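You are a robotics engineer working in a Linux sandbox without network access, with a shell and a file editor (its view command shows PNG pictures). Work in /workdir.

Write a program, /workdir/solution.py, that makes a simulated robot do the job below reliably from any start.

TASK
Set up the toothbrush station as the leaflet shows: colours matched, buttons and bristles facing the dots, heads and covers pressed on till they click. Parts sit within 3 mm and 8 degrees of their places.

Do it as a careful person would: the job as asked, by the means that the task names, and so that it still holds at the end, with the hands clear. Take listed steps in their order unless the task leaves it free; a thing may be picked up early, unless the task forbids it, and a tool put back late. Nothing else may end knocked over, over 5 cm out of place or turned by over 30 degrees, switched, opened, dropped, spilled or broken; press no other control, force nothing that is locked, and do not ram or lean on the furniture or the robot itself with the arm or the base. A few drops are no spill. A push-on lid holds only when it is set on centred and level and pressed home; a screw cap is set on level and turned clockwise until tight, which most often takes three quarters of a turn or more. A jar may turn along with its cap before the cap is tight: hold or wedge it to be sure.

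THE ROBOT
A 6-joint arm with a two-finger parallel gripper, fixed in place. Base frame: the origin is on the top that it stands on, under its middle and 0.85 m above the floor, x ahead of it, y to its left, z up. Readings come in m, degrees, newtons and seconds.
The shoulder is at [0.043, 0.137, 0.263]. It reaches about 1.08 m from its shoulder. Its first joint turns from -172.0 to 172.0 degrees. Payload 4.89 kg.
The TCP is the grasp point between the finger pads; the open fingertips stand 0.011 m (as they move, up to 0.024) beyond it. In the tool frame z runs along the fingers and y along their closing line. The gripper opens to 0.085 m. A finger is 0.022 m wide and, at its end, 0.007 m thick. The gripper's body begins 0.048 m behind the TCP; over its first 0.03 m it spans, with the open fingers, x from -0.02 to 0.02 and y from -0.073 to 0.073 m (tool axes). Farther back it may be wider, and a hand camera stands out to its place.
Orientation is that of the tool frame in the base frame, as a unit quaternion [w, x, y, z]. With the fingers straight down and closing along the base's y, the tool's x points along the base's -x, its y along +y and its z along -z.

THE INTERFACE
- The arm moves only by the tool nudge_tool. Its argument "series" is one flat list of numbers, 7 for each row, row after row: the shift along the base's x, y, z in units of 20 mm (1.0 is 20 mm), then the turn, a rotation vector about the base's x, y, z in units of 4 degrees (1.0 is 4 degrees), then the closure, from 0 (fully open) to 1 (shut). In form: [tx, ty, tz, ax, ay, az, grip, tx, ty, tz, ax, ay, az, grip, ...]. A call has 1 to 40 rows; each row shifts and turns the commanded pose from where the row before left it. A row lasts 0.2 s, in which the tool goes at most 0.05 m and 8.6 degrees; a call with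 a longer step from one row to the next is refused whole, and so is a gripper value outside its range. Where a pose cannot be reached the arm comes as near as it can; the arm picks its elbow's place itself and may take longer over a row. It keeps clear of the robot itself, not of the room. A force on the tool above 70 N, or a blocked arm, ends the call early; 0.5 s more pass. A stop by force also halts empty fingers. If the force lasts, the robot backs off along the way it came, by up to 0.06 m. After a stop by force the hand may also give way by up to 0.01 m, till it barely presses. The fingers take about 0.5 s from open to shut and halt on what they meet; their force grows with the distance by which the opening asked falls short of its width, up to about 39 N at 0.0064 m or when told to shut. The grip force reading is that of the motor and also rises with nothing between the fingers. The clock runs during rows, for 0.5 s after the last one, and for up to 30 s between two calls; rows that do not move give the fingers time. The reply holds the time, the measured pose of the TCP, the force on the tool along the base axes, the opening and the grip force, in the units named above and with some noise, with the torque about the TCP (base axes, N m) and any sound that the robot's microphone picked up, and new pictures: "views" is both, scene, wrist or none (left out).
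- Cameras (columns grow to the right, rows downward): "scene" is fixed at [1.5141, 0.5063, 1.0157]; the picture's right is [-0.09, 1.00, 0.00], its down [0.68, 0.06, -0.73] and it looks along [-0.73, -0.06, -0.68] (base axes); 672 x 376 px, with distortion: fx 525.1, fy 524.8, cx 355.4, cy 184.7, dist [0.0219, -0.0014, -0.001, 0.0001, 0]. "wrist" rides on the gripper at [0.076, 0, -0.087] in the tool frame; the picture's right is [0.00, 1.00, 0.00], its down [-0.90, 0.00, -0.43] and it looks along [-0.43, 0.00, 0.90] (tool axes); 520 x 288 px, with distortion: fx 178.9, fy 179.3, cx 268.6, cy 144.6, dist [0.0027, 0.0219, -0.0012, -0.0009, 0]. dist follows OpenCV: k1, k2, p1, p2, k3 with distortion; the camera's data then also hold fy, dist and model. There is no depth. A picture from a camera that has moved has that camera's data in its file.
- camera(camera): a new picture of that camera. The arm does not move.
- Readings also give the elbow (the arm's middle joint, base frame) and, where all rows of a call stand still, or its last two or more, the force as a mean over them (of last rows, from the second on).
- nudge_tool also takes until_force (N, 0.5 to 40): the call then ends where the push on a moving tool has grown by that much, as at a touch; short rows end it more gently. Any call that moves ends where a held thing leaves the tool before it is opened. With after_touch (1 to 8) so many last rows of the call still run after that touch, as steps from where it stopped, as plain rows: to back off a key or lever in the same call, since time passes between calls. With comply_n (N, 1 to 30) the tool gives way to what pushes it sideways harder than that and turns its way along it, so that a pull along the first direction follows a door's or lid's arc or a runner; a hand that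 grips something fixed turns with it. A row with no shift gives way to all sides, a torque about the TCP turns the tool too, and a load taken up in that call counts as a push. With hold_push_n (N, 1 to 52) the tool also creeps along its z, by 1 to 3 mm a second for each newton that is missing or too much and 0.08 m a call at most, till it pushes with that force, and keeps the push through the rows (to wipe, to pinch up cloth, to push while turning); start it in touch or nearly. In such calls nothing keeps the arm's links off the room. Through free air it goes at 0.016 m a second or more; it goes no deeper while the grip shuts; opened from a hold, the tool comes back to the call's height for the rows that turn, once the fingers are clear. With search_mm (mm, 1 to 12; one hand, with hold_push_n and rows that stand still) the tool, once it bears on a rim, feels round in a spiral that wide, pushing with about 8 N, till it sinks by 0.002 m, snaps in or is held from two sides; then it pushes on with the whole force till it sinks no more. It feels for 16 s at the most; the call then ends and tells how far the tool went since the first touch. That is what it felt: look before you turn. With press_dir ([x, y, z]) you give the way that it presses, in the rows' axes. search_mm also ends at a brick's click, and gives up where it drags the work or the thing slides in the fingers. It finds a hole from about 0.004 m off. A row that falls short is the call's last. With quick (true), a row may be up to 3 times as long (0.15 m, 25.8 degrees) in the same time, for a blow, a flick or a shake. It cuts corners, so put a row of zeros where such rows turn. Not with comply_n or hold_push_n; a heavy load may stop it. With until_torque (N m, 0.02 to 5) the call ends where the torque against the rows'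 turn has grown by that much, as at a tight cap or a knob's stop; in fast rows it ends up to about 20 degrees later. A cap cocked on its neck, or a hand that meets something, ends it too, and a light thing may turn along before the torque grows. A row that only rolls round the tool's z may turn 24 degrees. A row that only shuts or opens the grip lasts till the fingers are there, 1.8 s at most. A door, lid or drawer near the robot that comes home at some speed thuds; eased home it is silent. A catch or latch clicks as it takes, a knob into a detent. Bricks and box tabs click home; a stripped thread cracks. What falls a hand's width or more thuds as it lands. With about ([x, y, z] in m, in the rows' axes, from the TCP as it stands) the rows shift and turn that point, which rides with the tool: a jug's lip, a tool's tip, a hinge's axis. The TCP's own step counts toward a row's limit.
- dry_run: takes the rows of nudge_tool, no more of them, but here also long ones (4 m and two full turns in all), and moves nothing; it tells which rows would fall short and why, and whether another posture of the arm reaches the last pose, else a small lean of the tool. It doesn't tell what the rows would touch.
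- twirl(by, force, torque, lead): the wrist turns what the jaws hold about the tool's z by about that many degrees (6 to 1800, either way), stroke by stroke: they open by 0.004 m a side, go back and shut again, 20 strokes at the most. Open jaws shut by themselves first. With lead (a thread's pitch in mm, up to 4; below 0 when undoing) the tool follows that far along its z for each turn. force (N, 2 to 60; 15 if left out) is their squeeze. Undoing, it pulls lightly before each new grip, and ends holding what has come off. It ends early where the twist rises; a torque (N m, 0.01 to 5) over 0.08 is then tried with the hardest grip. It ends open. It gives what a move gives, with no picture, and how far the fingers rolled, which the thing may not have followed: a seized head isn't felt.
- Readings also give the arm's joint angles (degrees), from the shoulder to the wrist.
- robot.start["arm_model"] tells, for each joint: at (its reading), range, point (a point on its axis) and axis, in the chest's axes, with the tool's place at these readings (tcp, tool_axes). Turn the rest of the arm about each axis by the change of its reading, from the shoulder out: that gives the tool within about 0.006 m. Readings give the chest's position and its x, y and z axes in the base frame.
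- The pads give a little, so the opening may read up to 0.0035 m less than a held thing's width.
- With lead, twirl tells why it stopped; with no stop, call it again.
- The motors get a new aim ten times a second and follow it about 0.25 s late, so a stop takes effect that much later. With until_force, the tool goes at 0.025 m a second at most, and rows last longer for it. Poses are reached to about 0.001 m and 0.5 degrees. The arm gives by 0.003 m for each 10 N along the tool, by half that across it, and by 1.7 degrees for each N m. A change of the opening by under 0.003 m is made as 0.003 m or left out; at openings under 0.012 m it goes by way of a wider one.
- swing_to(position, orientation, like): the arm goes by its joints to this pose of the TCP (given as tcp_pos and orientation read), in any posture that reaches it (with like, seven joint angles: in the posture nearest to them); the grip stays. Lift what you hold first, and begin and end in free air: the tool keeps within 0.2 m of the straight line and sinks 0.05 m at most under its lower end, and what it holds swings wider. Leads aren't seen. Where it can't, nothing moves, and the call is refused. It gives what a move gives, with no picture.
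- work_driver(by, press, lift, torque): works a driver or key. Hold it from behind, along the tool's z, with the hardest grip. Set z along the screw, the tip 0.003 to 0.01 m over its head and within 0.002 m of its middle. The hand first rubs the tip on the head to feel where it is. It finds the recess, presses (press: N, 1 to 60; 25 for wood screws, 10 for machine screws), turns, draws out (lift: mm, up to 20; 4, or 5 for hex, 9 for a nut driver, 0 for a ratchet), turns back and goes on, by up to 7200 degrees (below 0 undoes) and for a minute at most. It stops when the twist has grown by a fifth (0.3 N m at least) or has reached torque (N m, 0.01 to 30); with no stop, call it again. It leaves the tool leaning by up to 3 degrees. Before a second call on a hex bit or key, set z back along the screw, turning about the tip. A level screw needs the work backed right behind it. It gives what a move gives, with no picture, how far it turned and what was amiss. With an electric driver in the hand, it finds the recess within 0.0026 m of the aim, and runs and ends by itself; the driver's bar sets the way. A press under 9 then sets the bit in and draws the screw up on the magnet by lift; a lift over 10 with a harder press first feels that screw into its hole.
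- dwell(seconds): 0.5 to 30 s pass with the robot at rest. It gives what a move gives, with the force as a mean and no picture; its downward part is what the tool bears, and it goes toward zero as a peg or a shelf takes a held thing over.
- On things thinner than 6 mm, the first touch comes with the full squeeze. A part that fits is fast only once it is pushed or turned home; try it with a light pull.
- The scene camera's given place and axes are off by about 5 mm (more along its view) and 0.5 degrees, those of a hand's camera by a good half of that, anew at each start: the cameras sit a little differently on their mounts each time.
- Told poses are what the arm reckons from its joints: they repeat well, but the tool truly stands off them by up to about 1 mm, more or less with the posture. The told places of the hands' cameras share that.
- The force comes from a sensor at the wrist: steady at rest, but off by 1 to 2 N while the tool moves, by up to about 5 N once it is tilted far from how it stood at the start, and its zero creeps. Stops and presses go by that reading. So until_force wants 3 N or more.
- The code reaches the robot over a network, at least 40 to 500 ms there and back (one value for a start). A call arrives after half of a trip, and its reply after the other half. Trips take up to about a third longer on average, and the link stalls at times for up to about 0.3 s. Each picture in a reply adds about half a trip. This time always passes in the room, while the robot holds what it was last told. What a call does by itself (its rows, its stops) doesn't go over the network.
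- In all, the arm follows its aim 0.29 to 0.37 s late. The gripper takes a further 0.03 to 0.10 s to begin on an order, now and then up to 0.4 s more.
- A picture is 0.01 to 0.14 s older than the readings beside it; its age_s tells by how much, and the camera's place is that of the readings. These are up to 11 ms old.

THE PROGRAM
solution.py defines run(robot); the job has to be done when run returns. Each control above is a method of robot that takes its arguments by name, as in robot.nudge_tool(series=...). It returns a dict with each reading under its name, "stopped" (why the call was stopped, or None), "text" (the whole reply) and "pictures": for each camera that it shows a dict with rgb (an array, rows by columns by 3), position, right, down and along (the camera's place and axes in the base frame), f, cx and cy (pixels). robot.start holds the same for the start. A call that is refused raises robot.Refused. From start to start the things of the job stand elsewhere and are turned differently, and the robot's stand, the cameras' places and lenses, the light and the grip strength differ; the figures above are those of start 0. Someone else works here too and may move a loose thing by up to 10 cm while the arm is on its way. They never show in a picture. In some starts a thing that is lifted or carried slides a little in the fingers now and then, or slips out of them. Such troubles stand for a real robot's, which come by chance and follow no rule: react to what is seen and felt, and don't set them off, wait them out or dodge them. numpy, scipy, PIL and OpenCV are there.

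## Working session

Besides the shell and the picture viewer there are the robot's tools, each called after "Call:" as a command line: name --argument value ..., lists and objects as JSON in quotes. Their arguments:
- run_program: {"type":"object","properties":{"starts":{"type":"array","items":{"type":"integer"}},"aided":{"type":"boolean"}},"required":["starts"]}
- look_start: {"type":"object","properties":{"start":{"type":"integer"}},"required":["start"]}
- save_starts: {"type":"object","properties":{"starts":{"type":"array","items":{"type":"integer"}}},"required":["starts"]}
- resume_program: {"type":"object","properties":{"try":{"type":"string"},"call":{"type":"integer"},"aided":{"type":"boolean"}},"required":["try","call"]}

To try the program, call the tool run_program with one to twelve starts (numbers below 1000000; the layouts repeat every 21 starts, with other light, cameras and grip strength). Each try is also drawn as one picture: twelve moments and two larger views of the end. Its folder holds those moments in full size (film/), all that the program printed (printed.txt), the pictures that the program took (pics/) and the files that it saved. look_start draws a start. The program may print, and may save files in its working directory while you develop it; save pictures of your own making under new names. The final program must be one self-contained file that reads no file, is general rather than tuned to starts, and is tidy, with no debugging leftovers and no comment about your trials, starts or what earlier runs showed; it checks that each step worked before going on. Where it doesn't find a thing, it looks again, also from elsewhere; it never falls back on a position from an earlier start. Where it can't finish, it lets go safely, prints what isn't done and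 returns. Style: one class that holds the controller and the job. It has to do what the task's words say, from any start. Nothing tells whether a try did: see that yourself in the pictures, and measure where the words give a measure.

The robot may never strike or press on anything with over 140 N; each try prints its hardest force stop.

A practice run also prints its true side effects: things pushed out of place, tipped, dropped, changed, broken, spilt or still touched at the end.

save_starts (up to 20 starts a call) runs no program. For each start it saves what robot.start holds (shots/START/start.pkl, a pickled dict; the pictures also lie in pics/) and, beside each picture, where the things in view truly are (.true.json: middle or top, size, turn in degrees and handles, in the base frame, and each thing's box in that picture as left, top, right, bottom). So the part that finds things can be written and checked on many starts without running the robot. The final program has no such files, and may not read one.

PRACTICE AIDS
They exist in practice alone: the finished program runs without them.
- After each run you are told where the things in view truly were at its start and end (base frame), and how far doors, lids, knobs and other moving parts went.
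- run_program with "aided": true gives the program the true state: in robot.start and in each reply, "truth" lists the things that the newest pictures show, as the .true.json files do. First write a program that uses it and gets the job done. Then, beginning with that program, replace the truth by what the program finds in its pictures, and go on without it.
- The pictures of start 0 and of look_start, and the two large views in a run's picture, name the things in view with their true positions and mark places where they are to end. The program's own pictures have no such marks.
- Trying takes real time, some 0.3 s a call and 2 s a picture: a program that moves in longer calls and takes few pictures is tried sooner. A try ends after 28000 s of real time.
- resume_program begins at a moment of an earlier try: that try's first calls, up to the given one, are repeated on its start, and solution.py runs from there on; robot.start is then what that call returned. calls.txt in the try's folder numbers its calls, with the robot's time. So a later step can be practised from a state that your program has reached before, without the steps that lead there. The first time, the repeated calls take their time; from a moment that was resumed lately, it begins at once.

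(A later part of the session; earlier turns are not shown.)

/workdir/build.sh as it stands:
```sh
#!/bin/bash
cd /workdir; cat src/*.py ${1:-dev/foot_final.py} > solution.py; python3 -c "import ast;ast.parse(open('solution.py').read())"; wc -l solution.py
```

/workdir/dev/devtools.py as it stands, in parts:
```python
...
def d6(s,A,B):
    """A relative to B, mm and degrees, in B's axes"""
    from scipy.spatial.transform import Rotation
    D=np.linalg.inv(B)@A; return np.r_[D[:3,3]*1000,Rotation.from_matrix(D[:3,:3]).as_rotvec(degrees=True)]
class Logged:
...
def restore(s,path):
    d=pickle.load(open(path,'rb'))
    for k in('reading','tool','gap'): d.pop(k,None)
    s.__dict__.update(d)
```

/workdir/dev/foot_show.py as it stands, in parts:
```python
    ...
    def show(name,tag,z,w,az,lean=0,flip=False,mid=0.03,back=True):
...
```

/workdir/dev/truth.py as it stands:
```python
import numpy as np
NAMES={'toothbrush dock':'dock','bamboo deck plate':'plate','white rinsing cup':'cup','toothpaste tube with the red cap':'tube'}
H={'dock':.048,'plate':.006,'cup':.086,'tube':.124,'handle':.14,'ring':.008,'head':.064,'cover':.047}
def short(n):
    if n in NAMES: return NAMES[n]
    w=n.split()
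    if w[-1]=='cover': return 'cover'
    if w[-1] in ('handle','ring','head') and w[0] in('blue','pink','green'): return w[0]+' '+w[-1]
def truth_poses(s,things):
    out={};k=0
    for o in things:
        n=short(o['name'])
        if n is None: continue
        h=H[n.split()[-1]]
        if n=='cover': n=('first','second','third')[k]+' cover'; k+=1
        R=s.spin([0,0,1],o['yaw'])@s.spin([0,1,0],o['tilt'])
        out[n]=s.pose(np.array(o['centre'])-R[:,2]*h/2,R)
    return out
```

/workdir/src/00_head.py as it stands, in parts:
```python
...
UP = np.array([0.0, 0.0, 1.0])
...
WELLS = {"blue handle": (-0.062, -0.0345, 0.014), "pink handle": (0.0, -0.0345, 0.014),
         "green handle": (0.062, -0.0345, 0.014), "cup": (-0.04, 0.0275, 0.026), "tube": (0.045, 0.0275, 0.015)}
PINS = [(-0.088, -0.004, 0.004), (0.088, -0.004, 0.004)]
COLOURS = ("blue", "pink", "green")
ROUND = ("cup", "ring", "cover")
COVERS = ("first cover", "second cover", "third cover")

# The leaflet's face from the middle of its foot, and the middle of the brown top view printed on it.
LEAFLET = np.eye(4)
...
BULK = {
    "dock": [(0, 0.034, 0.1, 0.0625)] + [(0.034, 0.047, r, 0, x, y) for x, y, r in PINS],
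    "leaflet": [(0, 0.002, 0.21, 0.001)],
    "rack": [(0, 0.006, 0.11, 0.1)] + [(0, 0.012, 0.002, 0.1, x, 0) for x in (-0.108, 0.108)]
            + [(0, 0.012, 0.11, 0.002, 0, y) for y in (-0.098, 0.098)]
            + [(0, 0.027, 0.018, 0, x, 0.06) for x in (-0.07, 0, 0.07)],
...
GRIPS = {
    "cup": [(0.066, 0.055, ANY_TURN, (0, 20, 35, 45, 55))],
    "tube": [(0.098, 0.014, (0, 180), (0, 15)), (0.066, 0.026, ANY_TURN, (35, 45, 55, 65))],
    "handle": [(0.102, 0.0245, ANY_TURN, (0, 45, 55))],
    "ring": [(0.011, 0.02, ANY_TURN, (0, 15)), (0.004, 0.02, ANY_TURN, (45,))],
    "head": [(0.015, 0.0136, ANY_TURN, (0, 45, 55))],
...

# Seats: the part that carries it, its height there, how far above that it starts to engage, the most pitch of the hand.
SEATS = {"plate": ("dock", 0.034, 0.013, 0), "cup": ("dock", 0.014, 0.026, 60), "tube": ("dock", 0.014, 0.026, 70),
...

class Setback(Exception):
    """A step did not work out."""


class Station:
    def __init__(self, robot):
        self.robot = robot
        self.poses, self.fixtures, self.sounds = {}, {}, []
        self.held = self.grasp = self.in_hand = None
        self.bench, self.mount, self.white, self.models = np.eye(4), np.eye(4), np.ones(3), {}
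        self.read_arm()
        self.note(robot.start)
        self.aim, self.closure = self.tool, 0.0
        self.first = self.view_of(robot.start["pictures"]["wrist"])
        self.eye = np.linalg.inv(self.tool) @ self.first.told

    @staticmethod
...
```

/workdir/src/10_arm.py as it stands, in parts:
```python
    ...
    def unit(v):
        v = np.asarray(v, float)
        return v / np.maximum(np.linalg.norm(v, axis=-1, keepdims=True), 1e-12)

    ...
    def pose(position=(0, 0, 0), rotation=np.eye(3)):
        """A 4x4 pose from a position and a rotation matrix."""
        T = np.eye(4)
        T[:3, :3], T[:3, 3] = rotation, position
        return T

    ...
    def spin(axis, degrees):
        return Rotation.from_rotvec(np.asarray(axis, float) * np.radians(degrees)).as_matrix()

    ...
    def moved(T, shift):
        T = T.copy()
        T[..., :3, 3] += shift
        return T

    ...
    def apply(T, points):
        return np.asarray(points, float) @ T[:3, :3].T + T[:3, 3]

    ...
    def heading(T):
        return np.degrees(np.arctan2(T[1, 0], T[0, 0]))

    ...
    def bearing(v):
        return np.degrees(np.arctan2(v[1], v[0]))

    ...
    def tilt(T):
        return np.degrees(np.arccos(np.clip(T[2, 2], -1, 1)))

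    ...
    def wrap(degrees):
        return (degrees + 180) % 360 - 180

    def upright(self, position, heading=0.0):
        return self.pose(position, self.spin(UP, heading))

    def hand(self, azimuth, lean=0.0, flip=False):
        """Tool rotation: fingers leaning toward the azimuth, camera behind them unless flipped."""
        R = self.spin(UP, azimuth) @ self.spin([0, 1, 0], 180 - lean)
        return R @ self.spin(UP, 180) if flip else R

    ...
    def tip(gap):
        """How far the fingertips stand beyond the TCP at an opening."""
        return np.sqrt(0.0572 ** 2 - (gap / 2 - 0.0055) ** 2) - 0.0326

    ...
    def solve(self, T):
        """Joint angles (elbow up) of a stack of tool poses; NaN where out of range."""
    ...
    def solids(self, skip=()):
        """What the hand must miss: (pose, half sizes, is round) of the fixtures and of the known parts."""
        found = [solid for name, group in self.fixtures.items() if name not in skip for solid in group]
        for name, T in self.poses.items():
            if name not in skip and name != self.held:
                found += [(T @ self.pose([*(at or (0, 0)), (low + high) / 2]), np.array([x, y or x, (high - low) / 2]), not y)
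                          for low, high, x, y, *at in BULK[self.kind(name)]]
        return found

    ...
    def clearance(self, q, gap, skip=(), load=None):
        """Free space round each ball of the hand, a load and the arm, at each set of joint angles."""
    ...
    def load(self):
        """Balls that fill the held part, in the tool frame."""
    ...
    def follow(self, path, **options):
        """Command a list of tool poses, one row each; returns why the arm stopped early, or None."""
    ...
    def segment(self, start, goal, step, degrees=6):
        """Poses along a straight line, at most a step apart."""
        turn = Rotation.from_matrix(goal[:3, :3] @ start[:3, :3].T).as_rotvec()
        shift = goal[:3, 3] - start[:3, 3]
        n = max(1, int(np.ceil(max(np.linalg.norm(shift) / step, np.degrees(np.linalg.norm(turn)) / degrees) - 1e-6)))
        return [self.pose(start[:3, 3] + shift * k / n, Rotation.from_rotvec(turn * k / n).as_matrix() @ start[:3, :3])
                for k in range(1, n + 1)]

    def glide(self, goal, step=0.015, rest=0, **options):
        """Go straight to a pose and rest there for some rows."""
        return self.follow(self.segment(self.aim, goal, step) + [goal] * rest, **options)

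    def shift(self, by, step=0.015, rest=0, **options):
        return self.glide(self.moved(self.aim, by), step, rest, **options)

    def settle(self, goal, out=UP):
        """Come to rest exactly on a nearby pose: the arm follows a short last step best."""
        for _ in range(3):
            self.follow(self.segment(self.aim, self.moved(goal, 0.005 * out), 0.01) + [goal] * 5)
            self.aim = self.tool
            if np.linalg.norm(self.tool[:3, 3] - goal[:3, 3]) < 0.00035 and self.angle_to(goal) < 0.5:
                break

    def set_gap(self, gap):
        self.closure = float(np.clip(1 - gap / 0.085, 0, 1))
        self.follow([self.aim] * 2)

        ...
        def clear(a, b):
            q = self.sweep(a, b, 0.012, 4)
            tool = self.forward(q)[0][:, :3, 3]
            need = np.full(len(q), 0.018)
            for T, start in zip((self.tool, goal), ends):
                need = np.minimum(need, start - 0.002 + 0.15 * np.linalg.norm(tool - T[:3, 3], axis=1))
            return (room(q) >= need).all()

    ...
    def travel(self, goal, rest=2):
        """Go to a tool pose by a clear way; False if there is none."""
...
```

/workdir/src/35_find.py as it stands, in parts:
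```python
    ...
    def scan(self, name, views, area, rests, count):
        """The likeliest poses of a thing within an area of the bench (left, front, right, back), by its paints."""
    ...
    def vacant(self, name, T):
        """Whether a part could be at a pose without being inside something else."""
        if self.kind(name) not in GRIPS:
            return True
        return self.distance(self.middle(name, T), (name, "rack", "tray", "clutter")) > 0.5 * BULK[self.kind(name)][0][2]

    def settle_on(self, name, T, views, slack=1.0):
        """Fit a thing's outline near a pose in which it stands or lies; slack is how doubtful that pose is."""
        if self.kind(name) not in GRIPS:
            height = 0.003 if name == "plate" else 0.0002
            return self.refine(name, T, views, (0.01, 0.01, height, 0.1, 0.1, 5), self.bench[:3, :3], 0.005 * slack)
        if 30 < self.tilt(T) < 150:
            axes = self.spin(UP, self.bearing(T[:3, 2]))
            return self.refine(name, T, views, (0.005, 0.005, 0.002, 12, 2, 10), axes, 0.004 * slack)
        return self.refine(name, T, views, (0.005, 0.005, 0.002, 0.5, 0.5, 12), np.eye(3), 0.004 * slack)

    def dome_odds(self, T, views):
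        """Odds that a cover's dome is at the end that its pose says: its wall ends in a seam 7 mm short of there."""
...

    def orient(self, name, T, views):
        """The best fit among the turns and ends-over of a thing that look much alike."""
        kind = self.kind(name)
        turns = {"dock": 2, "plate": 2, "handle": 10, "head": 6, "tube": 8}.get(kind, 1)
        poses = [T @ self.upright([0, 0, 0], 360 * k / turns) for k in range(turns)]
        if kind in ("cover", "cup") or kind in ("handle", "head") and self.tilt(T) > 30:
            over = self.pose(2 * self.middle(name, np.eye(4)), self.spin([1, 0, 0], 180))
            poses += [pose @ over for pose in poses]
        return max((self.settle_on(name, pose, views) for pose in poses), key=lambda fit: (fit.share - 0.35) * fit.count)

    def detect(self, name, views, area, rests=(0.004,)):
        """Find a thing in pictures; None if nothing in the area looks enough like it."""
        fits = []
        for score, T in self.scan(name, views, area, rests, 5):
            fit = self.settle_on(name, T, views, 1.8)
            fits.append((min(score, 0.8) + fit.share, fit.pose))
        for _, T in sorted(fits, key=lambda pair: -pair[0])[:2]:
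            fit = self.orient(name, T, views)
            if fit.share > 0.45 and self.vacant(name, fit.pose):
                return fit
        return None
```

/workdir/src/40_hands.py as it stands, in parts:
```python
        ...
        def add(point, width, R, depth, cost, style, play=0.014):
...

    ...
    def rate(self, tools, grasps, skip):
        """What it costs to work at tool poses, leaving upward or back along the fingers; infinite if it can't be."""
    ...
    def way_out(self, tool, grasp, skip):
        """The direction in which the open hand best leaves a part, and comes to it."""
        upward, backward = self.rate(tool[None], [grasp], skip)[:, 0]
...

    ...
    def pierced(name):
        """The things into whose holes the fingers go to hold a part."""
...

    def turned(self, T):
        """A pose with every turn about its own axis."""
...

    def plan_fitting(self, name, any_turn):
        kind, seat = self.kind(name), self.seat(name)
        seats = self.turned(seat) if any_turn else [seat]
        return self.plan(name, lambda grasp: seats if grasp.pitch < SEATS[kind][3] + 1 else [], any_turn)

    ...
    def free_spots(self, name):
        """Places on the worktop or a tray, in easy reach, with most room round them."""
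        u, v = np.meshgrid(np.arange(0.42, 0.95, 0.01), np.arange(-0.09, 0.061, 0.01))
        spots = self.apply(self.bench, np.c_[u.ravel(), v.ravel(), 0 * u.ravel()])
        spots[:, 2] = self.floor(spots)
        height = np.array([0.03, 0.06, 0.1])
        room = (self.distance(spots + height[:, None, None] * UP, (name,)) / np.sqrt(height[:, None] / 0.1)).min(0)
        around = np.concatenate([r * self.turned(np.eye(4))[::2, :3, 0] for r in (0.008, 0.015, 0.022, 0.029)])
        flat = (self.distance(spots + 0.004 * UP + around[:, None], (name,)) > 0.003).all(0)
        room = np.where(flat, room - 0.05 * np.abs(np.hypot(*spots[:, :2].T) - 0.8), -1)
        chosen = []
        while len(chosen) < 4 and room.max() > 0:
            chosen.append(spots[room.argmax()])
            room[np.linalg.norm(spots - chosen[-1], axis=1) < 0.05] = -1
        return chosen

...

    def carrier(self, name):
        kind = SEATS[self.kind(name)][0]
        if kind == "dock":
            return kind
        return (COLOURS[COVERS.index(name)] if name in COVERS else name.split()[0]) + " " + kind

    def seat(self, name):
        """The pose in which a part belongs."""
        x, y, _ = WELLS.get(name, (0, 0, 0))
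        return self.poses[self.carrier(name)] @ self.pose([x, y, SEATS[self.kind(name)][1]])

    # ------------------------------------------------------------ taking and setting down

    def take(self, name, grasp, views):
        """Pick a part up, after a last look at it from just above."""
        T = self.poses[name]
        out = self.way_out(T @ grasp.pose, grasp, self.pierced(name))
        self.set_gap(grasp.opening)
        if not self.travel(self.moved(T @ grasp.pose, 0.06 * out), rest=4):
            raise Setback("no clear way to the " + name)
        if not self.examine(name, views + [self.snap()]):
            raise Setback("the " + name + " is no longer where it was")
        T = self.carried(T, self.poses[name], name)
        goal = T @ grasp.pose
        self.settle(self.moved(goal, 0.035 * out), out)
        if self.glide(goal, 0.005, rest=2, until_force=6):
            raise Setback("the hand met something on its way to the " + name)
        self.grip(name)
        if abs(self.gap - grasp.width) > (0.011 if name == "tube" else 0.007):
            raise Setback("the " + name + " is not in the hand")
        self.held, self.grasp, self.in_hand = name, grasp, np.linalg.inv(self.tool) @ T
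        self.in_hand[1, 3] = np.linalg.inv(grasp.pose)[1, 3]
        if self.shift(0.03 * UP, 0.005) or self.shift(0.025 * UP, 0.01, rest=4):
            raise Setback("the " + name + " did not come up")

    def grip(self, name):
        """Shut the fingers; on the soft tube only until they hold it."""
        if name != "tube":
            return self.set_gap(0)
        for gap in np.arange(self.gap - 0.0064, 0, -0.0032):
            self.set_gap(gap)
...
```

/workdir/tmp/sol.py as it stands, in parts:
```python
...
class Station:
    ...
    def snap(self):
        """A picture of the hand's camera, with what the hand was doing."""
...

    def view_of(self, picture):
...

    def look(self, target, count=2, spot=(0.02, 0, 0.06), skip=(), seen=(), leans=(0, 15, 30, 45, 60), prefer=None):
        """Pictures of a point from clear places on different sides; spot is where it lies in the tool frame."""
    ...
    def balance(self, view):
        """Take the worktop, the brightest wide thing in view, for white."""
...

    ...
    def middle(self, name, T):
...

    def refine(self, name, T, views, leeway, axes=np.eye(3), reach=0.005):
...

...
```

View /workdir/tmp/a.png

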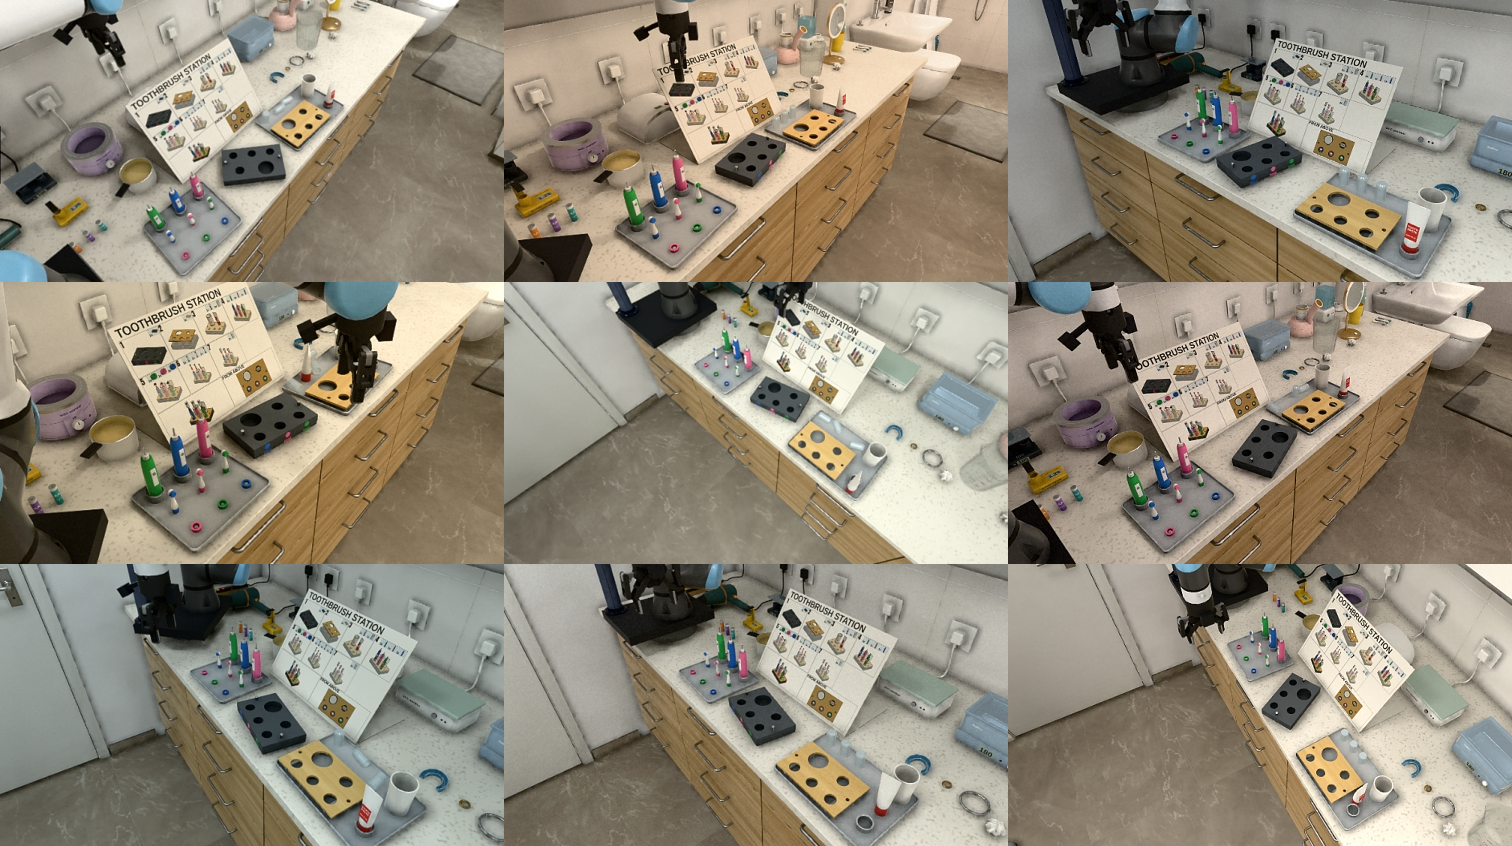

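```bash
cd /workdir; cat > src/50_see.py <<'E'

    # ------------------------------------------------------------------ measuring

    def survey(self):
        """Find the leaflet, which tells how the bench runs, and then all the things of the job."""
        scene = self.robot.start["pictures"]["scene"]
        eye, along = np.array(scene["position"]), np.array(scene["along"])
        centre = eye - along * eye[2] / along[2]
        self.bench = self.upright(centre, self.bearing(centre)) @ self.pose([0, 0.11, 0])
        block = lambda left, front, right, back, top: (
            self.bench @ self.pose([(left + right) / 2, (front + back) / 2, top / 2]),
            np.array([right - left, back - front, top]) / 2, False)
        self.fixtures["clutter"] = [block(-0.35, -0.3, 0.6, 0.4, 0.3)]
        self.shift(max(0.36 - self.tool[2, 3], 0) * UP)
        for u in (-0.05, -0.2, 0.1):
            views = self.visit(self.pose(self.apply(self.bench, [u, -0.15, 0.45]), self.hand(self.heading(self.bench) + 90, -10)))
            if views:
                self.balance(views[0])
                leaflet = self.detect("leaflet", views, (-0.35, -0.25, 0.35, 0.25))
                if leaflet:
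                    break
        else:
            raise Setback("the leaflet is not to be seen")
        self.bench = leaflet.pose
        self.fixtures["leaflet"] = [(self.bench @ LEAFLET @ self.pose([0, 0.152, -0.006]), np.array([0.213, 0.156, 0.008]), False)]
        clutter = [block(-0.55, 0.02, -0.21, 0.4, 0.16), block(-0.55, 0.22, 0.8, 0.4, 0.22), block(-0.8, 0.33, 0.8, 0.6, 1.2)]
        self.fixtures["clutter"] = clutter + [block(*BENCH, 0.15)]
        self.find_all(views + self.overview())
        self.fixtures["clutter"] = clutter
        self.calibrate()

    def visit(self, tool):
        """The picture from a tool pose, in a list that is empty if the hand can't go there."""
        free = self.clearance(self.solve(tool[None]), self.gap, load=self.load()).min() > 0.014
        return [self.snap()] if free and self.travel(tool, rest=4) else []

    def overview(self, seen=()):
        """Pictures along the whole bench: from the front, or else from other sides than those seen."""
        front = self.unit(UP - 0.5 * self.bench[:3, 1])
        places = sorted((self.apply(self.bench, [u, -0.08, 0]) for u in (-0.27, -0.04, 0.19, 0.38)),
                        key=lambda place: np.linalg.norm(place - self.tool[:3, 3]))
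        return [view for place in places
                for view in self.look(place, 1, (-0.06, 0, 0.25), seen=seen, leans=(0, 15, 30),
                                      prefer=lambda rays: -3 * rays @ (UP if seen else front))]

    def around(self, point, reach):
        """The part of the bench round a point."""
        u, v, _ = self.apply(np.linalg.inv(self.bench), point)
        return u - reach, v - reach, u + reach, v + reach

    def find_all(self, views):
        """Find every thing in the pictures of the bench, looking again for what they don't show."""
        def find(name, *areas):
            for again in (False, True):
                if again:
                    views.extend(self.overview(seen=views))
                for area in (*areas, BENCH):
                    fit = self.detect(name, views, area)
                    if fit:
                        self.poses[name] = fit.pose
                        return fit.pose
            raise Setback("the " + name + " is not to be seen")

        find("dock")
        plate = find("plate")
        self.fit_camera(views)
        handles = [find(colour + " handle")[:3, 3] for colour in COLOURS]
        rack = self.around(np.median(handles, axis=0) - 0.058 * self.bench[:3, 1], 0.1)
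        for name, area in (("rack", np.add(rack, [0.06, 0.06, -0.06, -0.06])),
                           ("tray", self.around(self.apply(plate, [0.042, 0.036, 0]), 0.04))):
            fit = self.detect(name, views, area)
            if fit:
                self.poses[name] = fit.pose
        for name in ORDER:
            if name not in self.poses:
                find(name, *[rack] * (self.kind(name) in ("ring", "head")))

    def fit_camera(self, views):
        """Fit the dock, the plate and the seat of the hand's camera together; gives the lesser share found."""
        for reach in (0.009, 0.003):
            fits = self.fit({name: (self.poses[name], np.eye(3), (0.02, 0.02, 0.0001, 0.1, 0.1, 10))
                             for name in ("dock", "plate")}, views, reach, True)
            self.poses.update({name: fit.pose for name, fit in fits.items()})
            for view in views:
                view.maps.pop("free hand", None)
        return min(fit.share for fit in fits.values())

    def calibrate(self):
        """Find how the hand's camera really sits, from close pictures of the dock and the plate."""
        stations = [("plate", 0.1, 0), ("dock", 0.22, 90)] + [("dock", 0.11, azimuth) for azimuth in (90, 0, -90, 180)]
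        for _ in range(3):
            views = []
            for name, height, azimuth in stations:
                for change in (0, 25, -25, 50, -50):
                    rotation = self.hand(self.heading(self.bench) + azimuth + change)
                    view = self.visit(self.pose(self.poses[name][:3, 3] + height * UP, rotation))
                    if view:
                        views += view
                        break
            mount = self.mount
            if self.fit_camera(views) > 0.75:
                return
            self.mount = mount
            for name in ("dock", "plate"):
                self.locate(name)
        raise Setback("the hand's camera can't be checked against the dock and the plate")

    def inspect(self, name, count=2, seen=()):
        """Close pictures of a thing, from the sides that tell most about it."""
        T, kind = self.poses[name], self.kind(name)
        spot = (0.02, 0, 0.06) if kind in ("ring", "head", "cover") else (0.01, 0, 0.09)
        if self.held == "plate":
            spot = (0.03, 0.17, 0.13)
        prefer = None
        if kind in ("handle", "tube") and self.tilt(T) < 30:
            prefer = lambda rays: 4 * np.maximum(rays @ T[:3, 1], -0.6)
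        return self.look(self.middle(name, T), count, spot, (name,), seen, prefer=prefer)

    def examine(self, name, views):
        """Measure a thing near where it is believed to be; False if the pictures don't show it there."""
        fit = self.settle_on(name, self.poses[name], views)
        if fit.share < self.enough(name):
            return False
        self.update(name, fit.pose)
        return True

    def update(self, name, T):
        """Note a thing's new pose. The fitted plate stands for the dock, and what is set on it goes along."""
        if name == "plate" and name in self.done:
            change = T @ np.linalg.inv(self.poses[name])
            if np.abs(self.apply(change - np.eye(4), self.apply(T, np.array(PINS)))).max() > 0.0015:
                self.poses.update({part: change @ self.poses[part] for part in self.done})
            self.poses["dock"] = T @ self.pose([0, 0, -SEATS["plate"][1]])
        self.poses[name] = T

    def locate(self, name):
        """Measure a thing from close by, and search for it if it is not where it was. Gives the pictures."""
        seen = []
        for _ in range(5):
            if name not in self.lost:
                views = self.inspect(name)
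                fit = self.orient(name, self.poses[name], views)
                if fit.share > self.enough(name) and fit.margin < 0.06:
                    views += self.inspect(name, seen=views)
                    fit = self.orient(name, fit.pose, views)
                if fit.share > self.enough(name):
                    self.update(name, fit.pose)
                    return views
                self.lost.add(name)
                if seen:
                    self.decoys.append((name, self.middle(name, self.poses[name])))
            views = self.overview(seen)
            seen = seen + views
            fit = self.detect(name, seen, self.around(self.poses[name][:3, 3], 0.14)) or self.detect(name, seen, BENCH)
            if fit:
                self.update(name, fit.pose)
                self.lost.remove(name)
        raise Setback("the " + name + " is not to be found")
E
cat > src/60_job.py <<'E'

    # -------------------------------------------------------------------- the job

    def run(self):
        try:
            self.survey()
            for name in ORDER:
                if self.kind(name) == "handle" and not any(self.kind(part) == "handle" for part in self.done):
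                    for cover in COVERS:
                        if self.tilt(self.poses[cover]) > 30:
                            self.persist(self.stand_up, cover)
                self.persist(self.install, name)
                self.done.append(name)
        except (Setback, self.robot.Refused) as trouble:
            print("Stopped:", trouble)
        self.withdraw()
        left = [name for name in ORDER if name not in self.done]
        print("Not done: " + ", ".join(left) if left else "The toothbrush station is set up.")

    def persist(self, step, name):
        """Repeat a step until it finds its work done, clearing up after each setback."""
        setbacks = 0
        for rounds in range(12):
            try:
                if step(name, rounds):
                    return
            except (Setback, self.robot.Refused) as trouble:
                print("Setback:", trouble)
                setbacks += 1
                self.recover()
                if setbacks > 5:
                    break
        raise Setback("the " + name + " could not be put in its place")

    def install(self, name, rounds):
        """Look at a part and, unless it is in its place, bring it one move nearer to that."""
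        kind = self.kind(name)
        if SEATS[kind][0] != "dock" and self.off_seat(name)[0] > 0.015:
            self.locate(self.carrier(name))
        self.set_gap(0.085)
        views = self.locate(name)
        distance, turn = self.off_seat(name)
        if name in self.clicked or kind not in PRESSED and distance < 0.003 and turn < min(3.5 + rounds / 2, 6.5):
            return True
        if kind in PRESSED and distance < 0.012 and turn < 6.5:
            self.press_top(name)
            return False
        options = self.plan_fitting(name, kind in ROUND)
        if not options and kind in ("handle", "tube"):
            options = self.plan_fitting(name, True)
        if options:
            grasp, end = options[0]
            self.take(name, grasp, views)
            self.insert(name, np.linalg.inv(self.seat(name)) @ end)
        else:
            self.restage(name, views)
        return False

    def stand_up(self, name, rounds):
        """Look at a part and, unless it stands upright, bring it one move nearer to that."""
        self.set_gap(0.085)
        views = self.locate(name)
        if self.tilt(self.poses[name]) < 30:
            return True
        self.restage(name, views)
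        return False

    def off_seat(self, name):
        """How far a part is from its place: distance and degrees."""
        off = np.linalg.inv(self.seat(name)) @ self.poses[name]
        return np.linalg.norm(off[:3, 3]), max(self.tilt(off), 0 if self.kind(name) in ROUND else abs(self.heading(off)))

    def restage(self, name, views):
        """Stand a part at a free spot, or else lay it there so that it can be stood up next."""
        spots = self.free_spots(name)
        for plan, spot in product((self.plan_standing, self.plan_laying), spots):
            options = plan(name, spot)
            if options:
                grasp, end = options[0]
                self.take(name, grasp, views)
                return self.set_down(end)
        raise Setback("the hand can't get at the " + name)

    def recover(self):
        """Set down what is still held, open the hand and draw it back."""
        if self.held and not self.holding():
            self.poses[self.held] = self.upright(self.tool[:3, 3] * [1, 1, 0])
            self.lost.add(self.held)
            self.held = None
        if self.held:
            self.park()
        else:
            self.set_gap(max(self.gap, 0.085 * (1 - self.closure)) + 0.008)
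            self.shift(0.04 * UP, until_force=10)

    def withdraw(self):
        """End with the hand empty and clear of everything."""
        try:
            if self.held:
                self.recover()
            self.travel(self.pose(self.apply(self.bench, [-0.1, -0.2, 0.4]), self.hand(self.heading(self.bench) + 90)))
        except (Setback, self.robot.Refused) as trouble:
            print("The hand could not be drawn back:", trouble)
E
python3 - <<'E'
p='src/40_hands.py'; t=open(p).read()
t=t.replace("np.arange(0.42, 0.95, 0.01), np.arange(-0.09, 0.061, 0.01)","np.arange(-0.26, 0.3, 0.01), np.arange(-0.19, -0.035, 0.01)")
a=t.index("    def carrier(self")
t=t[:a]+'''    def carrier(self, name):
        kind = SEATS[self.kind(name)][0]
        if kind == "dock":
            return kind
        return (COLOURS[COVERS.index(name)] if name in COVERS else name.split()[0]) + " " + kind

    def seat(self, name):
        """The pose in which a part belongs. A head's turn is midway between its handle's and the dock's."""
        x, y, _ = WELLS.get(name, (0, 0, 0))
        T, dock = self.poses[self.carrier(name)], self.poses["dock"]
        return T @ self.upright([x, y, SEATS[self.kind(name)][1]], self.wrap(self.heading(dock) - self.heading(T)) / 2)

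    # ------------------------------------------------------------ taking and setting down

    def take(self, name, grasp, views):
        """Pick a part up, after a last look at it from just above."""
        T = self.poses[name]
        out = self.way_out(T @ grasp.pose, grasp, self.pierced(name))
        self.set_gap(grasp.opening)
        if not self.travel(self.moved(T @ grasp.pose, 0.06 * out), rest=4):
            raise Setback("no clear way to the " + name)
        last = self.snap()
        fit = self.settle_on(name, T, [last])
        if fit.count > 40 and fit.share < 0.6 * self.enough(name) or not self.examine(name, views + [last]):
            raise Setback("the " + name + " is no longer where it was")
        T = self.carried(T, self.poses[name], name)
        goal = T @ grasp.pose
        self.settle(self.moved(goal, 0.035 * out), out)
        if self.glide(goal, 0.005, rest=2, until_force=6):
            raise Setback("the hand met something on its way to the " + name)
        self.grip(name)
        if abs(self.gap - grasp.width) > (0.011 if name == "tube" else 0.007):
            raise Setback("the " + name + " is not in the hand")
        self.held, self.grasp, self.in_hand = name, grasp, np.linalg.inv(self.tool) @ T
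        self.in_hand[1, 3] = np.linalg.inv(grasp.pose)[1, 3]
        grasp.gap, grasp.source = self.gap, T
        if self.shift(0.03 * UP, 0.005) or self.shift(0.025 * UP, 0.01, rest=4):
            raise Setback("the " + name + " did not come up")
        self.check_load()

    def grip(self, name):
        """Shut the fingers; on the soft tube only until they hold it."""
        if name != "tube":
            return self.set_gap(0)
        for gap in np.arange(self.gap - 0.0064, 0, -0.0032):
            self.set_gap(gap)
            if self.reading["finger_force"] > 11.5:
                break

    def holding(self):
        return self.gap > self.grasp.gap - 0.005 and self.reading["finger_force"] > 5

    def check_load(self):
        """See that the part is still in the hand and how it sits there now. Gives the picture."""
        name, view = self.held, self.snap()
        if not self.holding():
            raise Setback("the " + name + " slipped out")
        leeway = (0.004, 0.004, 0.0003, 1, 2, 5) if name == "plate" else (0.001, 0.0003, 0.0005, 0.5, 1.5, 10 if name == "tube" else 2)
        fit = self.refine(name, self.tool @ self.in_hand, [view], leeway, self.tool[:3, :3], 0.008 if name == "plate" else 0.004)
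        self.trace("load", name, fit, view)
        if name in ("plate", "tube") and fit.share > 0.35:
            self.in_hand = np.linalg.inv(self.tool) @ fit.pose
        return view

    def carried(self, before, after, name):
        """A newly measured pose, turned about its own axis like the earlier one if the part is round."""
        if self.kind(name) not in ROUND:
            return after
        return after @ self.pose(rotation=self.spin(UP, self.heading(np.linalg.inv(after) @ before)))

    def tool_for(self, T):
        """The tool pose that brings the held part to a pose."""
        return T @ np.linalg.inv(self.in_hand)

    def rise_over(self, T):
        """How far the held part stands above a pose."""
        return (self.tool @ self.in_hand)[2, 3] - T[2, 3]

    def hover(self, T, height):
        """Carry the held part to a height above a pose and check it there. Gives the picture."""
        if not self.travel(self.moved(self.tool_for(T), height * UP), rest=4):
            raise Setback("no clear way for the " + self.held)
        return self.check_load()

    def lower(self, T, height):
        """Lower the held part from a height onto a pose until it touches; gives how far above the pose that was."""
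        self.settle(self.moved(self.tool_for(T), height * UP))
        touched = self.glide(self.moved(self.tool_for(T), -0.012 * UP), 0.004, until_force=5)
        if not self.holding():
            raise Setback("the " + self.held + " slipped out")
        return self.rise_over(T) if touched else -np.inf

    def push(self, force, **options):
        """Press straight down; True if something clicked."""
        self.follow([self.aim] * 10, hold_push_n=force, press_dir=[0, 0, -1], **options)
        return any("snap" in sound or "click" in sound for sound in self.sounds)

    def insert(self, name, turn):
        """Bring the held part onto its seat, turned so on it, press it on if it is one that clicks, and let go."""
        kind = self.kind(name)
        _, _, lead, caught, _ = SEATS[kind]
        ground = "dock" if name == "plate" else "plate"
        for attempt in range(3):
            if attempt or name == "plate":
                self.locate(ground if SEATS[kind][0] == "dock" else self.carrier(name))
            view = self.hover(self.seat(name) @ turn, lead + 0.02)
            if name != "plate" and not self.examine(ground, [view]):
                self.locate(ground)
                continue
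            end = self.seat(name) @ turn
            self.sounds.clear()
            rise = self.lower(end, lead + 0.004)
            if caught < rise < lead + 0.008:
                self.push(10, search_mm=4)
                rise = self.rise_over(end)
            self.trace("touch", name, rise)
            if -0.011 < rise < caught:
                if kind in PRESSED and any(self.push(force) for force in (22, 36, 50)):
                    self.clicked.add(name)
                return self.release()
            self.glide(self.moved(self.aim, (lead + 0.02 - max(rise, -0.012)) * UP), 0.005)
        raise Setback("the " + name + " does not go into its place")

    def press_top(self, name):
        """Press a loosely set part home with the tips of the shut fingers."""
        top = self.apply(self.seat(name), [0, 0, BULK[self.kind(name)][-1][1] + self.tip(0)])
        self.set_gap(0)
        for azimuth in (90, -90, 0, 180):
            tool = self.pose(top + 0.03 * UP, self.hand(self.heading(self.poses["dock"]) + azimuth))
            if self.travel(tool):
                self.sounds.clear()
                if self.shift(-0.035 * UP, 0.004, until_force=5) and any(self.push(force) for force in (30, 52)):
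                    self.clicked.add(name)
                self.glide(tool, 0.005)
                return
        raise Setback("no clear way to the " + name)

    def set_down(self, T):
        self.hover(T, 0.04)
        self.lower(T, 0.015)
        self.release()

    def park(self):
        """Set the held part down at a free spot, or else where it came from."""
        name, ends = self.held, [self.grasp.source]
        if name != "plate" and self.grasp.pitch < 70:
            ends = [end for spot in self.free_spots(name) for end in self.turned(self.pose(spot))] + ends
        costs = self.rate(self.tool_for(np.array(ends)), [self.grasp] * len(ends), (name,)).min(0)
        costs[-1] = min(costs[-1] + 10, 1e6)
        self.set_down(ends[np.argmin(costs)])

    def release(self):
        """Open the fingers a little and draw them back."""
        name, self.held = self.held, None
        self.poses[name] = self.tool @ self.in_hand
        if self.reading.get("ft_force", UP)[2] > 12:
            self.shift(0.003 * UP)
        self.set_gap(self.grasp.opening)
        out = self.way_out(self.tool, self.grasp, self.pierced(name))
        self.shift(0.02 * out, 0.005)
        self.shift(0.04 * out, 0.012)

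    def trace(self, *what):
        pass
'''
t=t.replace("SEATS[kind][3] + 1","SEATS[kind][4] + 1")
open(p,'w').write(t)

p='src/00_head.py'; t=open(p).read()
a=t.index("# Seats:"); b=t.index("class Setback")
t=t[:a]+'''# Seats: the part that carries it, its height there, how far above that it starts to engage and is surely caught,
# and the most pitch of the hand.
SEATS = {"plate": ("dock", 0.034, 0.013, 0.005, 0), "cup": ("dock", 0.014, 0.026, 0.008, 60),
         "tube": ("dock", 0.014, 0.026, 0.008, 70), "handle": ("dock", 0.014, 0.026, 0.008, 60),
         "ring": ("handle", 0.112, 0.028, 0.004, 20), "head": ("handle", 0.12, 0.02, 0.014, 20),
         "cover": ("handle", 0.1445, 0.04, 0.014, 20)}


'''+t[b:]
t=t.replace('''COVERS = ("first cover", "second cover", "third cover")
''','''PRESSED = ("head", "cover")
COVERS = ("first cover", "second cover", "third cover")
ORDER = ("plate", "cup", "tube", *(f"{colour} {kind}" for kind in ("handle", "ring", "head") for colour in COLOURS), *COVERS)

# The stretch of worktop that is searched, from the middle of the leaflet's foot: left, front, right, back.
BENCH = (-0.45, -0.28, 0.54, 0.17)
''')
t=t.replace('''        self.held = self.grasp''','''        self.done, self.clicked, self.lost, self.decoys = [], set(), set(), []
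        self.held = self.grasp''')
t=t.replace('''        self.first = self.view_of(robot.start["pictures"]["wrist"])
        self.eye = np.linalg.inv(self.tool) @ self.first.told
''','''        self.eye = np.linalg.inv(self.tool) @ self.view_of(robot.start["pictures"]["wrist"]).told
''')
open(p,'w').write(t)

p='src/10_arm.py'; t=open(p).read()
t=t.replace("for _ in range(3):\n            self.follow(self.segment(self.aim, self.moved(goal, 0.005","for _ in range(2):\n            self.follow(self.segment(self.aim, self.moved(goal, 0.005").replace("< 0.00035 and","< 0.0005 and")
t=t.replace("if name not in skip and name != self.held:","if name not in skip and name != self.held and name not in self.lost:")
open(p,'w').write(t)

p='src/35_find.py'; t=open(p).read()
a=t.index("    def orient(self")
t=t[:a]+'''    def orient(self, name, T, views):
        """The best fit among the turns and ends-over of a thing that look much alike, with its margin over the rest."""
        kind = self.kind(name)
        turns = {"dock": 2, "plate": 2, "handle": 10, "head": 6, "tube": 8}.get(kind, 1)
        poses = [T @ self.upright([0, 0, 0], 360 * k / turns) for k in range(turns)]
        if kind in ("cover", "cup") or kind in ("handle", "head") and self.tilt(T) > 30:
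            over = self.pose(2 * self.middle(name, np.eye(4)), self.spin([1, 0, 0], 180))
            poses += [pose @ over for pose in poses]
        fits = [self.settle_on(name, pose, views) for pose in poses]
        most = max(fit.count for fit in fits) + 1
        for fit in fits:
            fit.merit = (fit.share - 0.35) * fit.count / most
            if kind == "cover":
                fit.merit += np.log(self.dome_odds(fit.pose, views)) / 16
        best = max(fits, key=lambda fit: fit.merit)
        best.margin = best.merit - max((fit.merit for fit in fits if np.trace(fit.pose[:3, :3].T @ best.pose[:3, :3]) < 2.7),
                                       default=-1)
        return best

    def enough(self, name):
        """The least share of a thing's outline that has to be found to believe in it."""
        return 0.6 if name in ("dock", "plate") else 0.45

    def detect(self, name, views, area):
        """Find a thing in pictures; None if nothing in the area looks enough like it."""
        fits = []
        for score, T in self.scan(name, views, area, (0.004,), 5):
            fit = self.settle_on(name, T, views, 1.8)
            fits.append((min(score, 0.8) + fit.share + 0.1 * (self.tilt(T) < 30), fit.pose))
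        fits = [self.orient(name, T, views) for _, T in sorted(fits, key=lambda pair: -pair[0])[:2]]
        fits = [fit for fit in fits if fit.share > self.enough(name) and self.vacant(name, fit.pose)]
        return max(fits, key=lambda fit: fit.share + 0.1 * (self.tilt(fit.pose) < 30), default=None)
'''
t=t.replace('''        if self.kind(name) not in GRIPS:
            return True
''','''        if any(decoy == name and np.linalg.norm(self.middle(name, T) - place) < 0.02 for decoy, place in self.decoys):
            return False
        if self.kind(name) not in GRIPS:
            return True
''')
t=t.replace('''            height = 0.003 if name == "plate" else 0.0002
            return self.refine(name, T, views, (0.01, 0.01, height, 0.1, 0.1, 5)''','''            return self.refine(name, T, views, (0.01, 0.01, 0.0001, 0.05, 0.05, 5)''')
open(p,'w').write(t)
E
grep -n "F \[" runs/013_start1/calls.log | grep -i -B1 -A3 "hold_push" | head -30 | cut -c1-260
```

```text
123:123 262.9 9 {'until_force': 5} [0.7225, -0.113, 0.1761] F [-0.1, -0.1, -0.9]  g 0.014 47.0 stopped in row 6: the force on the tool changed by as much as was aske 
124:124 265.6 10 {'hold_push_n': 30, 'press_dir': [0, 0, -1]} [0.7248, -0.1136, 0.1618] F [-2.5, 2.5, 26.6] [-1.88, 1.62, 19.5] g 0.0132 46.6  ['heard: snap']
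125:125 267.3 2  [0.7246, -0.1135, 0.1608] F [-0.1, 0.4, 0.6] [-0.2, 0.38, 0.68] g 0.028 0.1  
126:126 268.9 4  [0.7221, -0.113, 0.1683] F [-0.1, -0.1, 0.1]  g 0.028 0.1  
127:127 270.4 4  [0.722, -0.1129, 0.2091] F [-0.5, -0.3, 0.6]  g 0.028 0.1  
--
153:153 332.6 16 {'until_force': 5} [0.7221, -0.1124, 0.2067] F [0.0, 0.3, 0.7]  g 0.0252 47.3 stopped in row 13: the force on the tool changed by as much as was ask 
154:154 335.2 10 {'hold_push_n': 30, 'press_dir': [0, 0, -1]} [0.7232, -0.1129, 0.2054] F [-1.4, 1.1, 29.3] [-1.35, 0.98, 25.09] g 0.0252 46.8  ['heard: snap']
155:155 337.0 2  [0.7228, -0.1128, 0.2043] F [-0.3, -0.1, 0.3] [-0.38, 0.1, 0.6] g 0.0396 0.0  
156:156 338.5 4  [0.7219, -0.112, 0.2106] F [0.1, -0.2, 0.2]  g 0.0396 0.1  
157:157 340.1 4  [0.7215, -0.1119, 0.2507] F [0.0, 0.1, 0.0]  g 0.0396 0.0  
--
238:238 510.2 9 {'until_force': 5} [0.713, -0.0504, 0.1762] F [0.3, 0.7, -0.6]  g 0.0136 47.2 stopped in row 6: the force on the tool changed by as much as was aske 
239:239 512.9 10 {'hold_push_n': 30, 'press_dir': [0, 0, -1]} [0.715, -0.0509, 0.1649] F [-2.4, 1.7, 30.1] [-1.74, 1.34, 20.82] g 0.0136 46.9  ['heard: snap']
240:240 514.6 2  [0.7148, -0.0509, 0.1639] F [-0.6, 0.3, 0.3] [-0.45, 0.51, 0.96] g 0.0276 0.0  
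241:241 516.1 4  [0.7129, -0.0504, 0.1709] F [-0.1, 0.8, 0.3]  g 0.0276 0.0  
242:242 517.6 4  [0.713, -0.0505, 0.2107] F [-0.4, -0.2, 0.3]  g 0.0276 0.0  
--
268:268 573.3 16 {'until_force': 5} [0.7144, -0.0511, 0.2053] F [-0.6, 0.4, 1.1]  g 0.0256 46.5 stopped in row 14: the force on the tool changed by as much as was ask 
269:269 576.0 10 {'hold_push_n': 30, 'press_dir': [0, 0, -1]} [0.7158, -0.0516, 0.2035] F [-1.4, 1.1, 30.8] [-1.22, 0.79, 25.12] g 0.0256 46.9  ['heard: snap']
270:270 577.7 2  [0.7157, -0.0515, 0.2028] F [-0.4, 0.4, 0.3] [-0.51, 0.62, 0.64] g 0.0404 0.0  
271:271 579.2 4  [0.7135, -0.0509, 0.2089] F [0.0, 0.5, 0.0]  g 0.0404 0.0  
272:272 580.7 4  [0.7133, -0.0509, 0.2492] F [0.1, 0.3, 0.1]  g 0.0404 0.0  
```

```bash
cd /workdir; ls runs/013_start1 | head -40; ls runs/013_start1/pics | head -8; ls runs; tail -5 runs/013_start1/printed.txt | cut -c1-300; python3 - <<'E'
import pickle
D=pickle.load(open('/workdir/runs/009_start3/data.pkl','rb')); print(D['truth'][0]); print([o['name'] for o in D['truth']])
E
```

```text
blue handle.pkl
blue head.pkl
blue ring.pkl
calls.log
calls.txt
ck_128.pkl
ck_15.pkl
ck_158.pkl
ck_183.pkl
ck_212.pkl
ck_243.pkl
ck_42.pkl
ck_67.pkl
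ck_97.pkl
film
film.png
first cover.pkl
pics
pink handle.pkl
pink head.pkl
pink ring.pkl
plate.pkl
printed.txt
second cover.pkl
solution.py
000_scene.json
000_scene.png
000_wrist.json
000_wrist.png
002_wrist.json
002_wrist.png
005_wrist.json
005_wrist.png
002_start1
004_start2
005_start2
006_start3
007_start14
008_start3
009_start11
009_start12
009_start13
009_start14
009_start3
009_start5
009_start6
009_start8
010_start0
010_start1
011_start1
012_start0
012_start1
013_start1
second cover (np.float64(0.032), 0.0095, 0, False) gap 0.0256 0.026 inhand [-0.8 -0.2 -0.1 -0.1 -0.2  0.2] 0.73
  ref pink head [ 0.   0.1 -0.  -0.  -0.   0. ] 0.53
  touch True 3.4 [-0.6  0.4  1.1] []
  push 1.6 [-1.22, 0.79, 25.12] []
  true [   0.     0.    24.5   -0.    -0.  -106. ] t 63
{'name': 'toothbrush dock', 'centre': [0.464, 0.427, 0.024], 'size': [0.2, 0.125, 0.047], 'yaw': 34.0, 'tilt': 0, 'foot_top_z': [0.0, 0.047]}
['toothbrush dock', 'bamboo deck plate', 'blue toothbrush handle', 'blue name ring', 'pink toothbrush handle', 'pink name ring', 'green toothbrush handle', 'green name ring', 'white rinsing cup', 'toothpaste tube with the red cap', 'blue brush head', 'clear head cover', 'pink brush head', 'clear head cover', 'green brush head', 'clear head cover']
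```

```bash
cd /workdir; python3 - <<'E'
p='src/40_hands.py'; t=open(p).read()
a=t.index("    def release(self"); b=t.index("    def trace(")
t=t[:a]+'''    def release(self, T):
        """Open the fingers a little over a pose and draw them back."""
        name, self.held = self.held, None
        here = self.tool @ self.in_hand
        self.poses[name] = self.moved(T, (here[:3, 3] - T[:3, 3]) * [1, 1, 0])
        self.set_gap(self.grasp.opening)
        out = self.way_out(self.tool, self.grasp, self.pierced(name))
        self.shift(0.02 * out, 0.005)
        self.shift(0.04 * out, 0.012)

'''+t[b:]
t=t.replace("return self.release()","return self.release(end)").replace("        self.release()","        self.release(T)")
open(p,'w').write(t)
E
cat > dev/foot_dev.py <<'E'


import sys, os, time, pickle, copy, traceback
sys.path.insert(0, '/workdir/dev')
from devtools import *
from truth import truth_poses, short


class Dev(Station):
    def __init__(s, robot):
        s.log = open('dev.log', 'w'); s.true = {}; s.kept = []; s.raw = []; s.notes = []
        super().__init__(robot)
        s.learn(robot.start, 'start')

    def say(s, *a):
        print(f"[{s.robot.n} {s.reading['time_s']:.0f}s]", *a, file=s.log, flush=True)

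    def learn(s, reply, why=''):
        s.fresh = set()
        for o in reply.get('truth') or []:
            n = short(o['name'])
            if n is None: continue
            c = np.array(o['centre'])
            if n == 'cover':
                known = [k for k in s.true if k.startswith('cover')]
                free = [k for k in known if k not in s.fresh]
                if why == 'start' or len(known) < 3 and min([np.linalg.norm(s.true[k][0] - c) for k in known] + [1]) > .02: n = f'cover{len(known)}'
                else:
                    n = min(free, key=lambda k: np.linalg.norm(s.true[k][0] - c))
                    if np.linalg.norm(s.true[n][0] - c) > .004 and getattr(s, 'lastcover', None) in free: n = s.lastcover
            if n in s.true and np.linalg.norm(s.true[n][0] - c) > .004 and n != getattr(s, 'touched', None) and not (n.startswith('cover') and 'cover' in str(getattr(s, 'touched', ''))):
                s.say('!!! MOVED', n, (s.true[n][0] * 1000).round(), '->', (c * 1000).round(), o['yaw'], o['tilt']); s.notes.append('moved ' + n)
            s.true[n] = c, o['yaw'], o['tilt']; s.fresh.add(n)

    def err(s, name, T):
        k = s.kind(name)
        if k not in H: return ''
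        m = s.apply(T, [0, 0, H[k] / 2])
        keys = [q for q in s.true if q.startswith('cover')] if k == 'cover' else [name] * (name in s.true)
        if not keys: return ''
        key = min(keys, key=lambda q: np.linalg.norm(s.true[q][0] - m)); c, yaw, tilt = s.true[key]
        if k == 'cover': s.nearcover = key
        y = '' if k in ROUND else f' y{s.wrap(s.heading(T) - yaw):.0f}'
        return f"err{((m - c) * 1000).round(1)}{y} t{s.tilt(T):.0f}/{tilt}" + ('' if key in s.fresh else ' (old)')

    def snap(s):
        r = s.robot.camera(camera='wrist'); s.learn(r); v = s.view_of(r['pictures']['wrist'])
        w = copy.copy(v); w.maps = {}; w.n = s.robot.n; w.truth = r.get('truth'); w.held = s.held; w.in_hand = s.in_hand; s.kept.append(w)
        return v

    def keep(s, tag):
        d = {k: v for k, v in s.__dict__.items() if k not in ('robot', 'models', 'log', 'kept')}
        pickle.dump(d, open(f'ck_{s.robot.n}.pkl', 'wb')); s.say('== ck', tag)
        pickle.dump(s.kept, open(f'views_{s.robot.n}.pkl', 'wb')); s.kept = []

    def survey(s):
        if s.poses: return
        super().survey(); s.say('mount', d6(s, s.mount, np.eye(4)), 'bench', s.bench[:3, 3], s.heading(s.bench))
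        for n, T in s.poses.items(): s.say('  found', n, s.err(n, T))

    def persist(s, step, name):
        if name in s.done: s.done.remove(name); return
        s.keep(step.__name__ + ' ' + name); super().persist(step, name)

    def detect(s, name, views, area):
        f = super().detect(name, views, area)
        if f is None or s.done: s.say('detect', name, f and (round(f.share, 2), f.count, s.err(name, f.pose)))
        return f

    def fit_camera(s, views):
        r = super().fit_camera(views); s.say('camera', len(views), round(r, 2), d6(s, s.mount, np.eye(4))); return r

    def orient(s, name, T, views):
        f = super().orient(name, T, views)
        if sys._getframe(1).f_code.co_name == 'locate': s.say('locate', name, len(views), f'share {f.share:.2f} n{f.count} margin {f.margin:.2f}', s.err(name, f.pose))
        return f

    def examine(s, name, views):
        f = s.settle_on(name, s.poses[name], views); s.say('examine', name, len(views), f'share {f.share:.2f} n{f.count}', s.err(name, f.pose))
        return super().examine(name, views)

    def off_seat(s, name):
        r = super().off_seat(name)
        if r[0] < .015: s.say('off seat', name, f'{r[0] * 1000:.1f}mm {r[1]:.1f}deg')
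        return r

    def take(s, name, grasp, views):
        s.touched = name; s.err(name, s.poses[name])
        if 'cover' in name: s.lastcover = getattr(s, 'nearcover', None)
        s.say('take', name, np.round(np.array(grasp.style[:2], float), 4), grasp.style[2:]); super().take(name, grasp, views); s.say('  gap', s.gap, s.reading['finger_force'])

    def push(s, force, **o):
        z = s.tool[2, 3]; r = super().push(force, **o); s.say('push', force, o, r, f'{(s.tool[2, 3] - z) * 1000:.1f}mm', s.reading.get('mean force'), s.reading['stopped'] or ''); return r

    def recover(s):
        s.say('SETBACK', sys.exc_info()[1], s.sounds); s.notes.append(str(sys.exc_info()[1])[:90]); super().recover()

    def trace(s, what, name, *a):
        if what == 'load':
            f = a[0]; s.say('load', name, 'kept', s.err(name, s.tool @ s.in_hand), '| fit', s.err(name, f.pose), f'share {f.share:.2f} n{f.count}')
        elif what == 'touch': s.say('touch', name, f'{a[0] * 1000:.1f}')
        else: s.say(what, name, *a)

    def verdict(s):
        s.touched = 'cover'; r = s.robot.camera(camera='scene'); s.learn(r)
        if 'dock' not in s.true: return
        s.learn(s.robot.camera(camera='wrist'))
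        c, yaw, _ = s.true['dock']; D = s.upright(c * [1, 1, 0], yaw); out = []
        for n in ORDER:
            k = s.kind(n); x, y, _ = WELLS.get(n if k not in ('ring', 'head', 'cover') else s.carrier(n), (0, 0, 0))
            want = s.apply(D, [x, y, SEATS[k][1] + .014 * (SEATS[k][0] != 'dock') + H[k] / 2])
            key = min((q for q in s.true if q.startswith('cover')), key=lambda q: np.linalg.norm(s.true[q][0] - want)) if k == 'cover' else n
            c, yw, tl = s.true[key]; e = np.linalg.norm(c - want) * 1000; a = 0 if k in ROUND else s.wrap(yw - yaw)
            out.append(f"{n[0] + k[:3]} {e:.1f}" + (f"/{a:.0f}" if k not in ROUND else '') + (f" t{tl}" if tl > 1 else '') + ('!!' if e > 2.9 or abs(a) > 7 or tl > 7 else ''))
        s.say('VERDICT', ' | '.join(out)); print(' | '.join(out))


def run(robot):
    s = Dev(Logged(robot))
    if os.path.exists('/workdir/tmp/resume.txt') and robot.start['time_s'] > 0:
        restore(s, open('/workdir/tmp/resume.txt').read().strip()); s.robot.n = 1000
    try:
        s.run()
    except Exception:
        s.say(traceback.format_exc()); print(traceback.format_exc()[-600:])
    s.keep('end'); s.verdict(); print('notes', s.notes, 'cpu', round(time.process_time()))
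E
python3 - <<'E'
p='/workdir/dev/foot_dev.py'; t=open(p).read()
t=t.replace("from truth import truth_poses, short","from truth import truth_poses, short, H")
open(p,'w').write(t)
E
./build.sh dev/foot_dev.py; python3 -c "import solution"
```

```text
1549 solution.py
```

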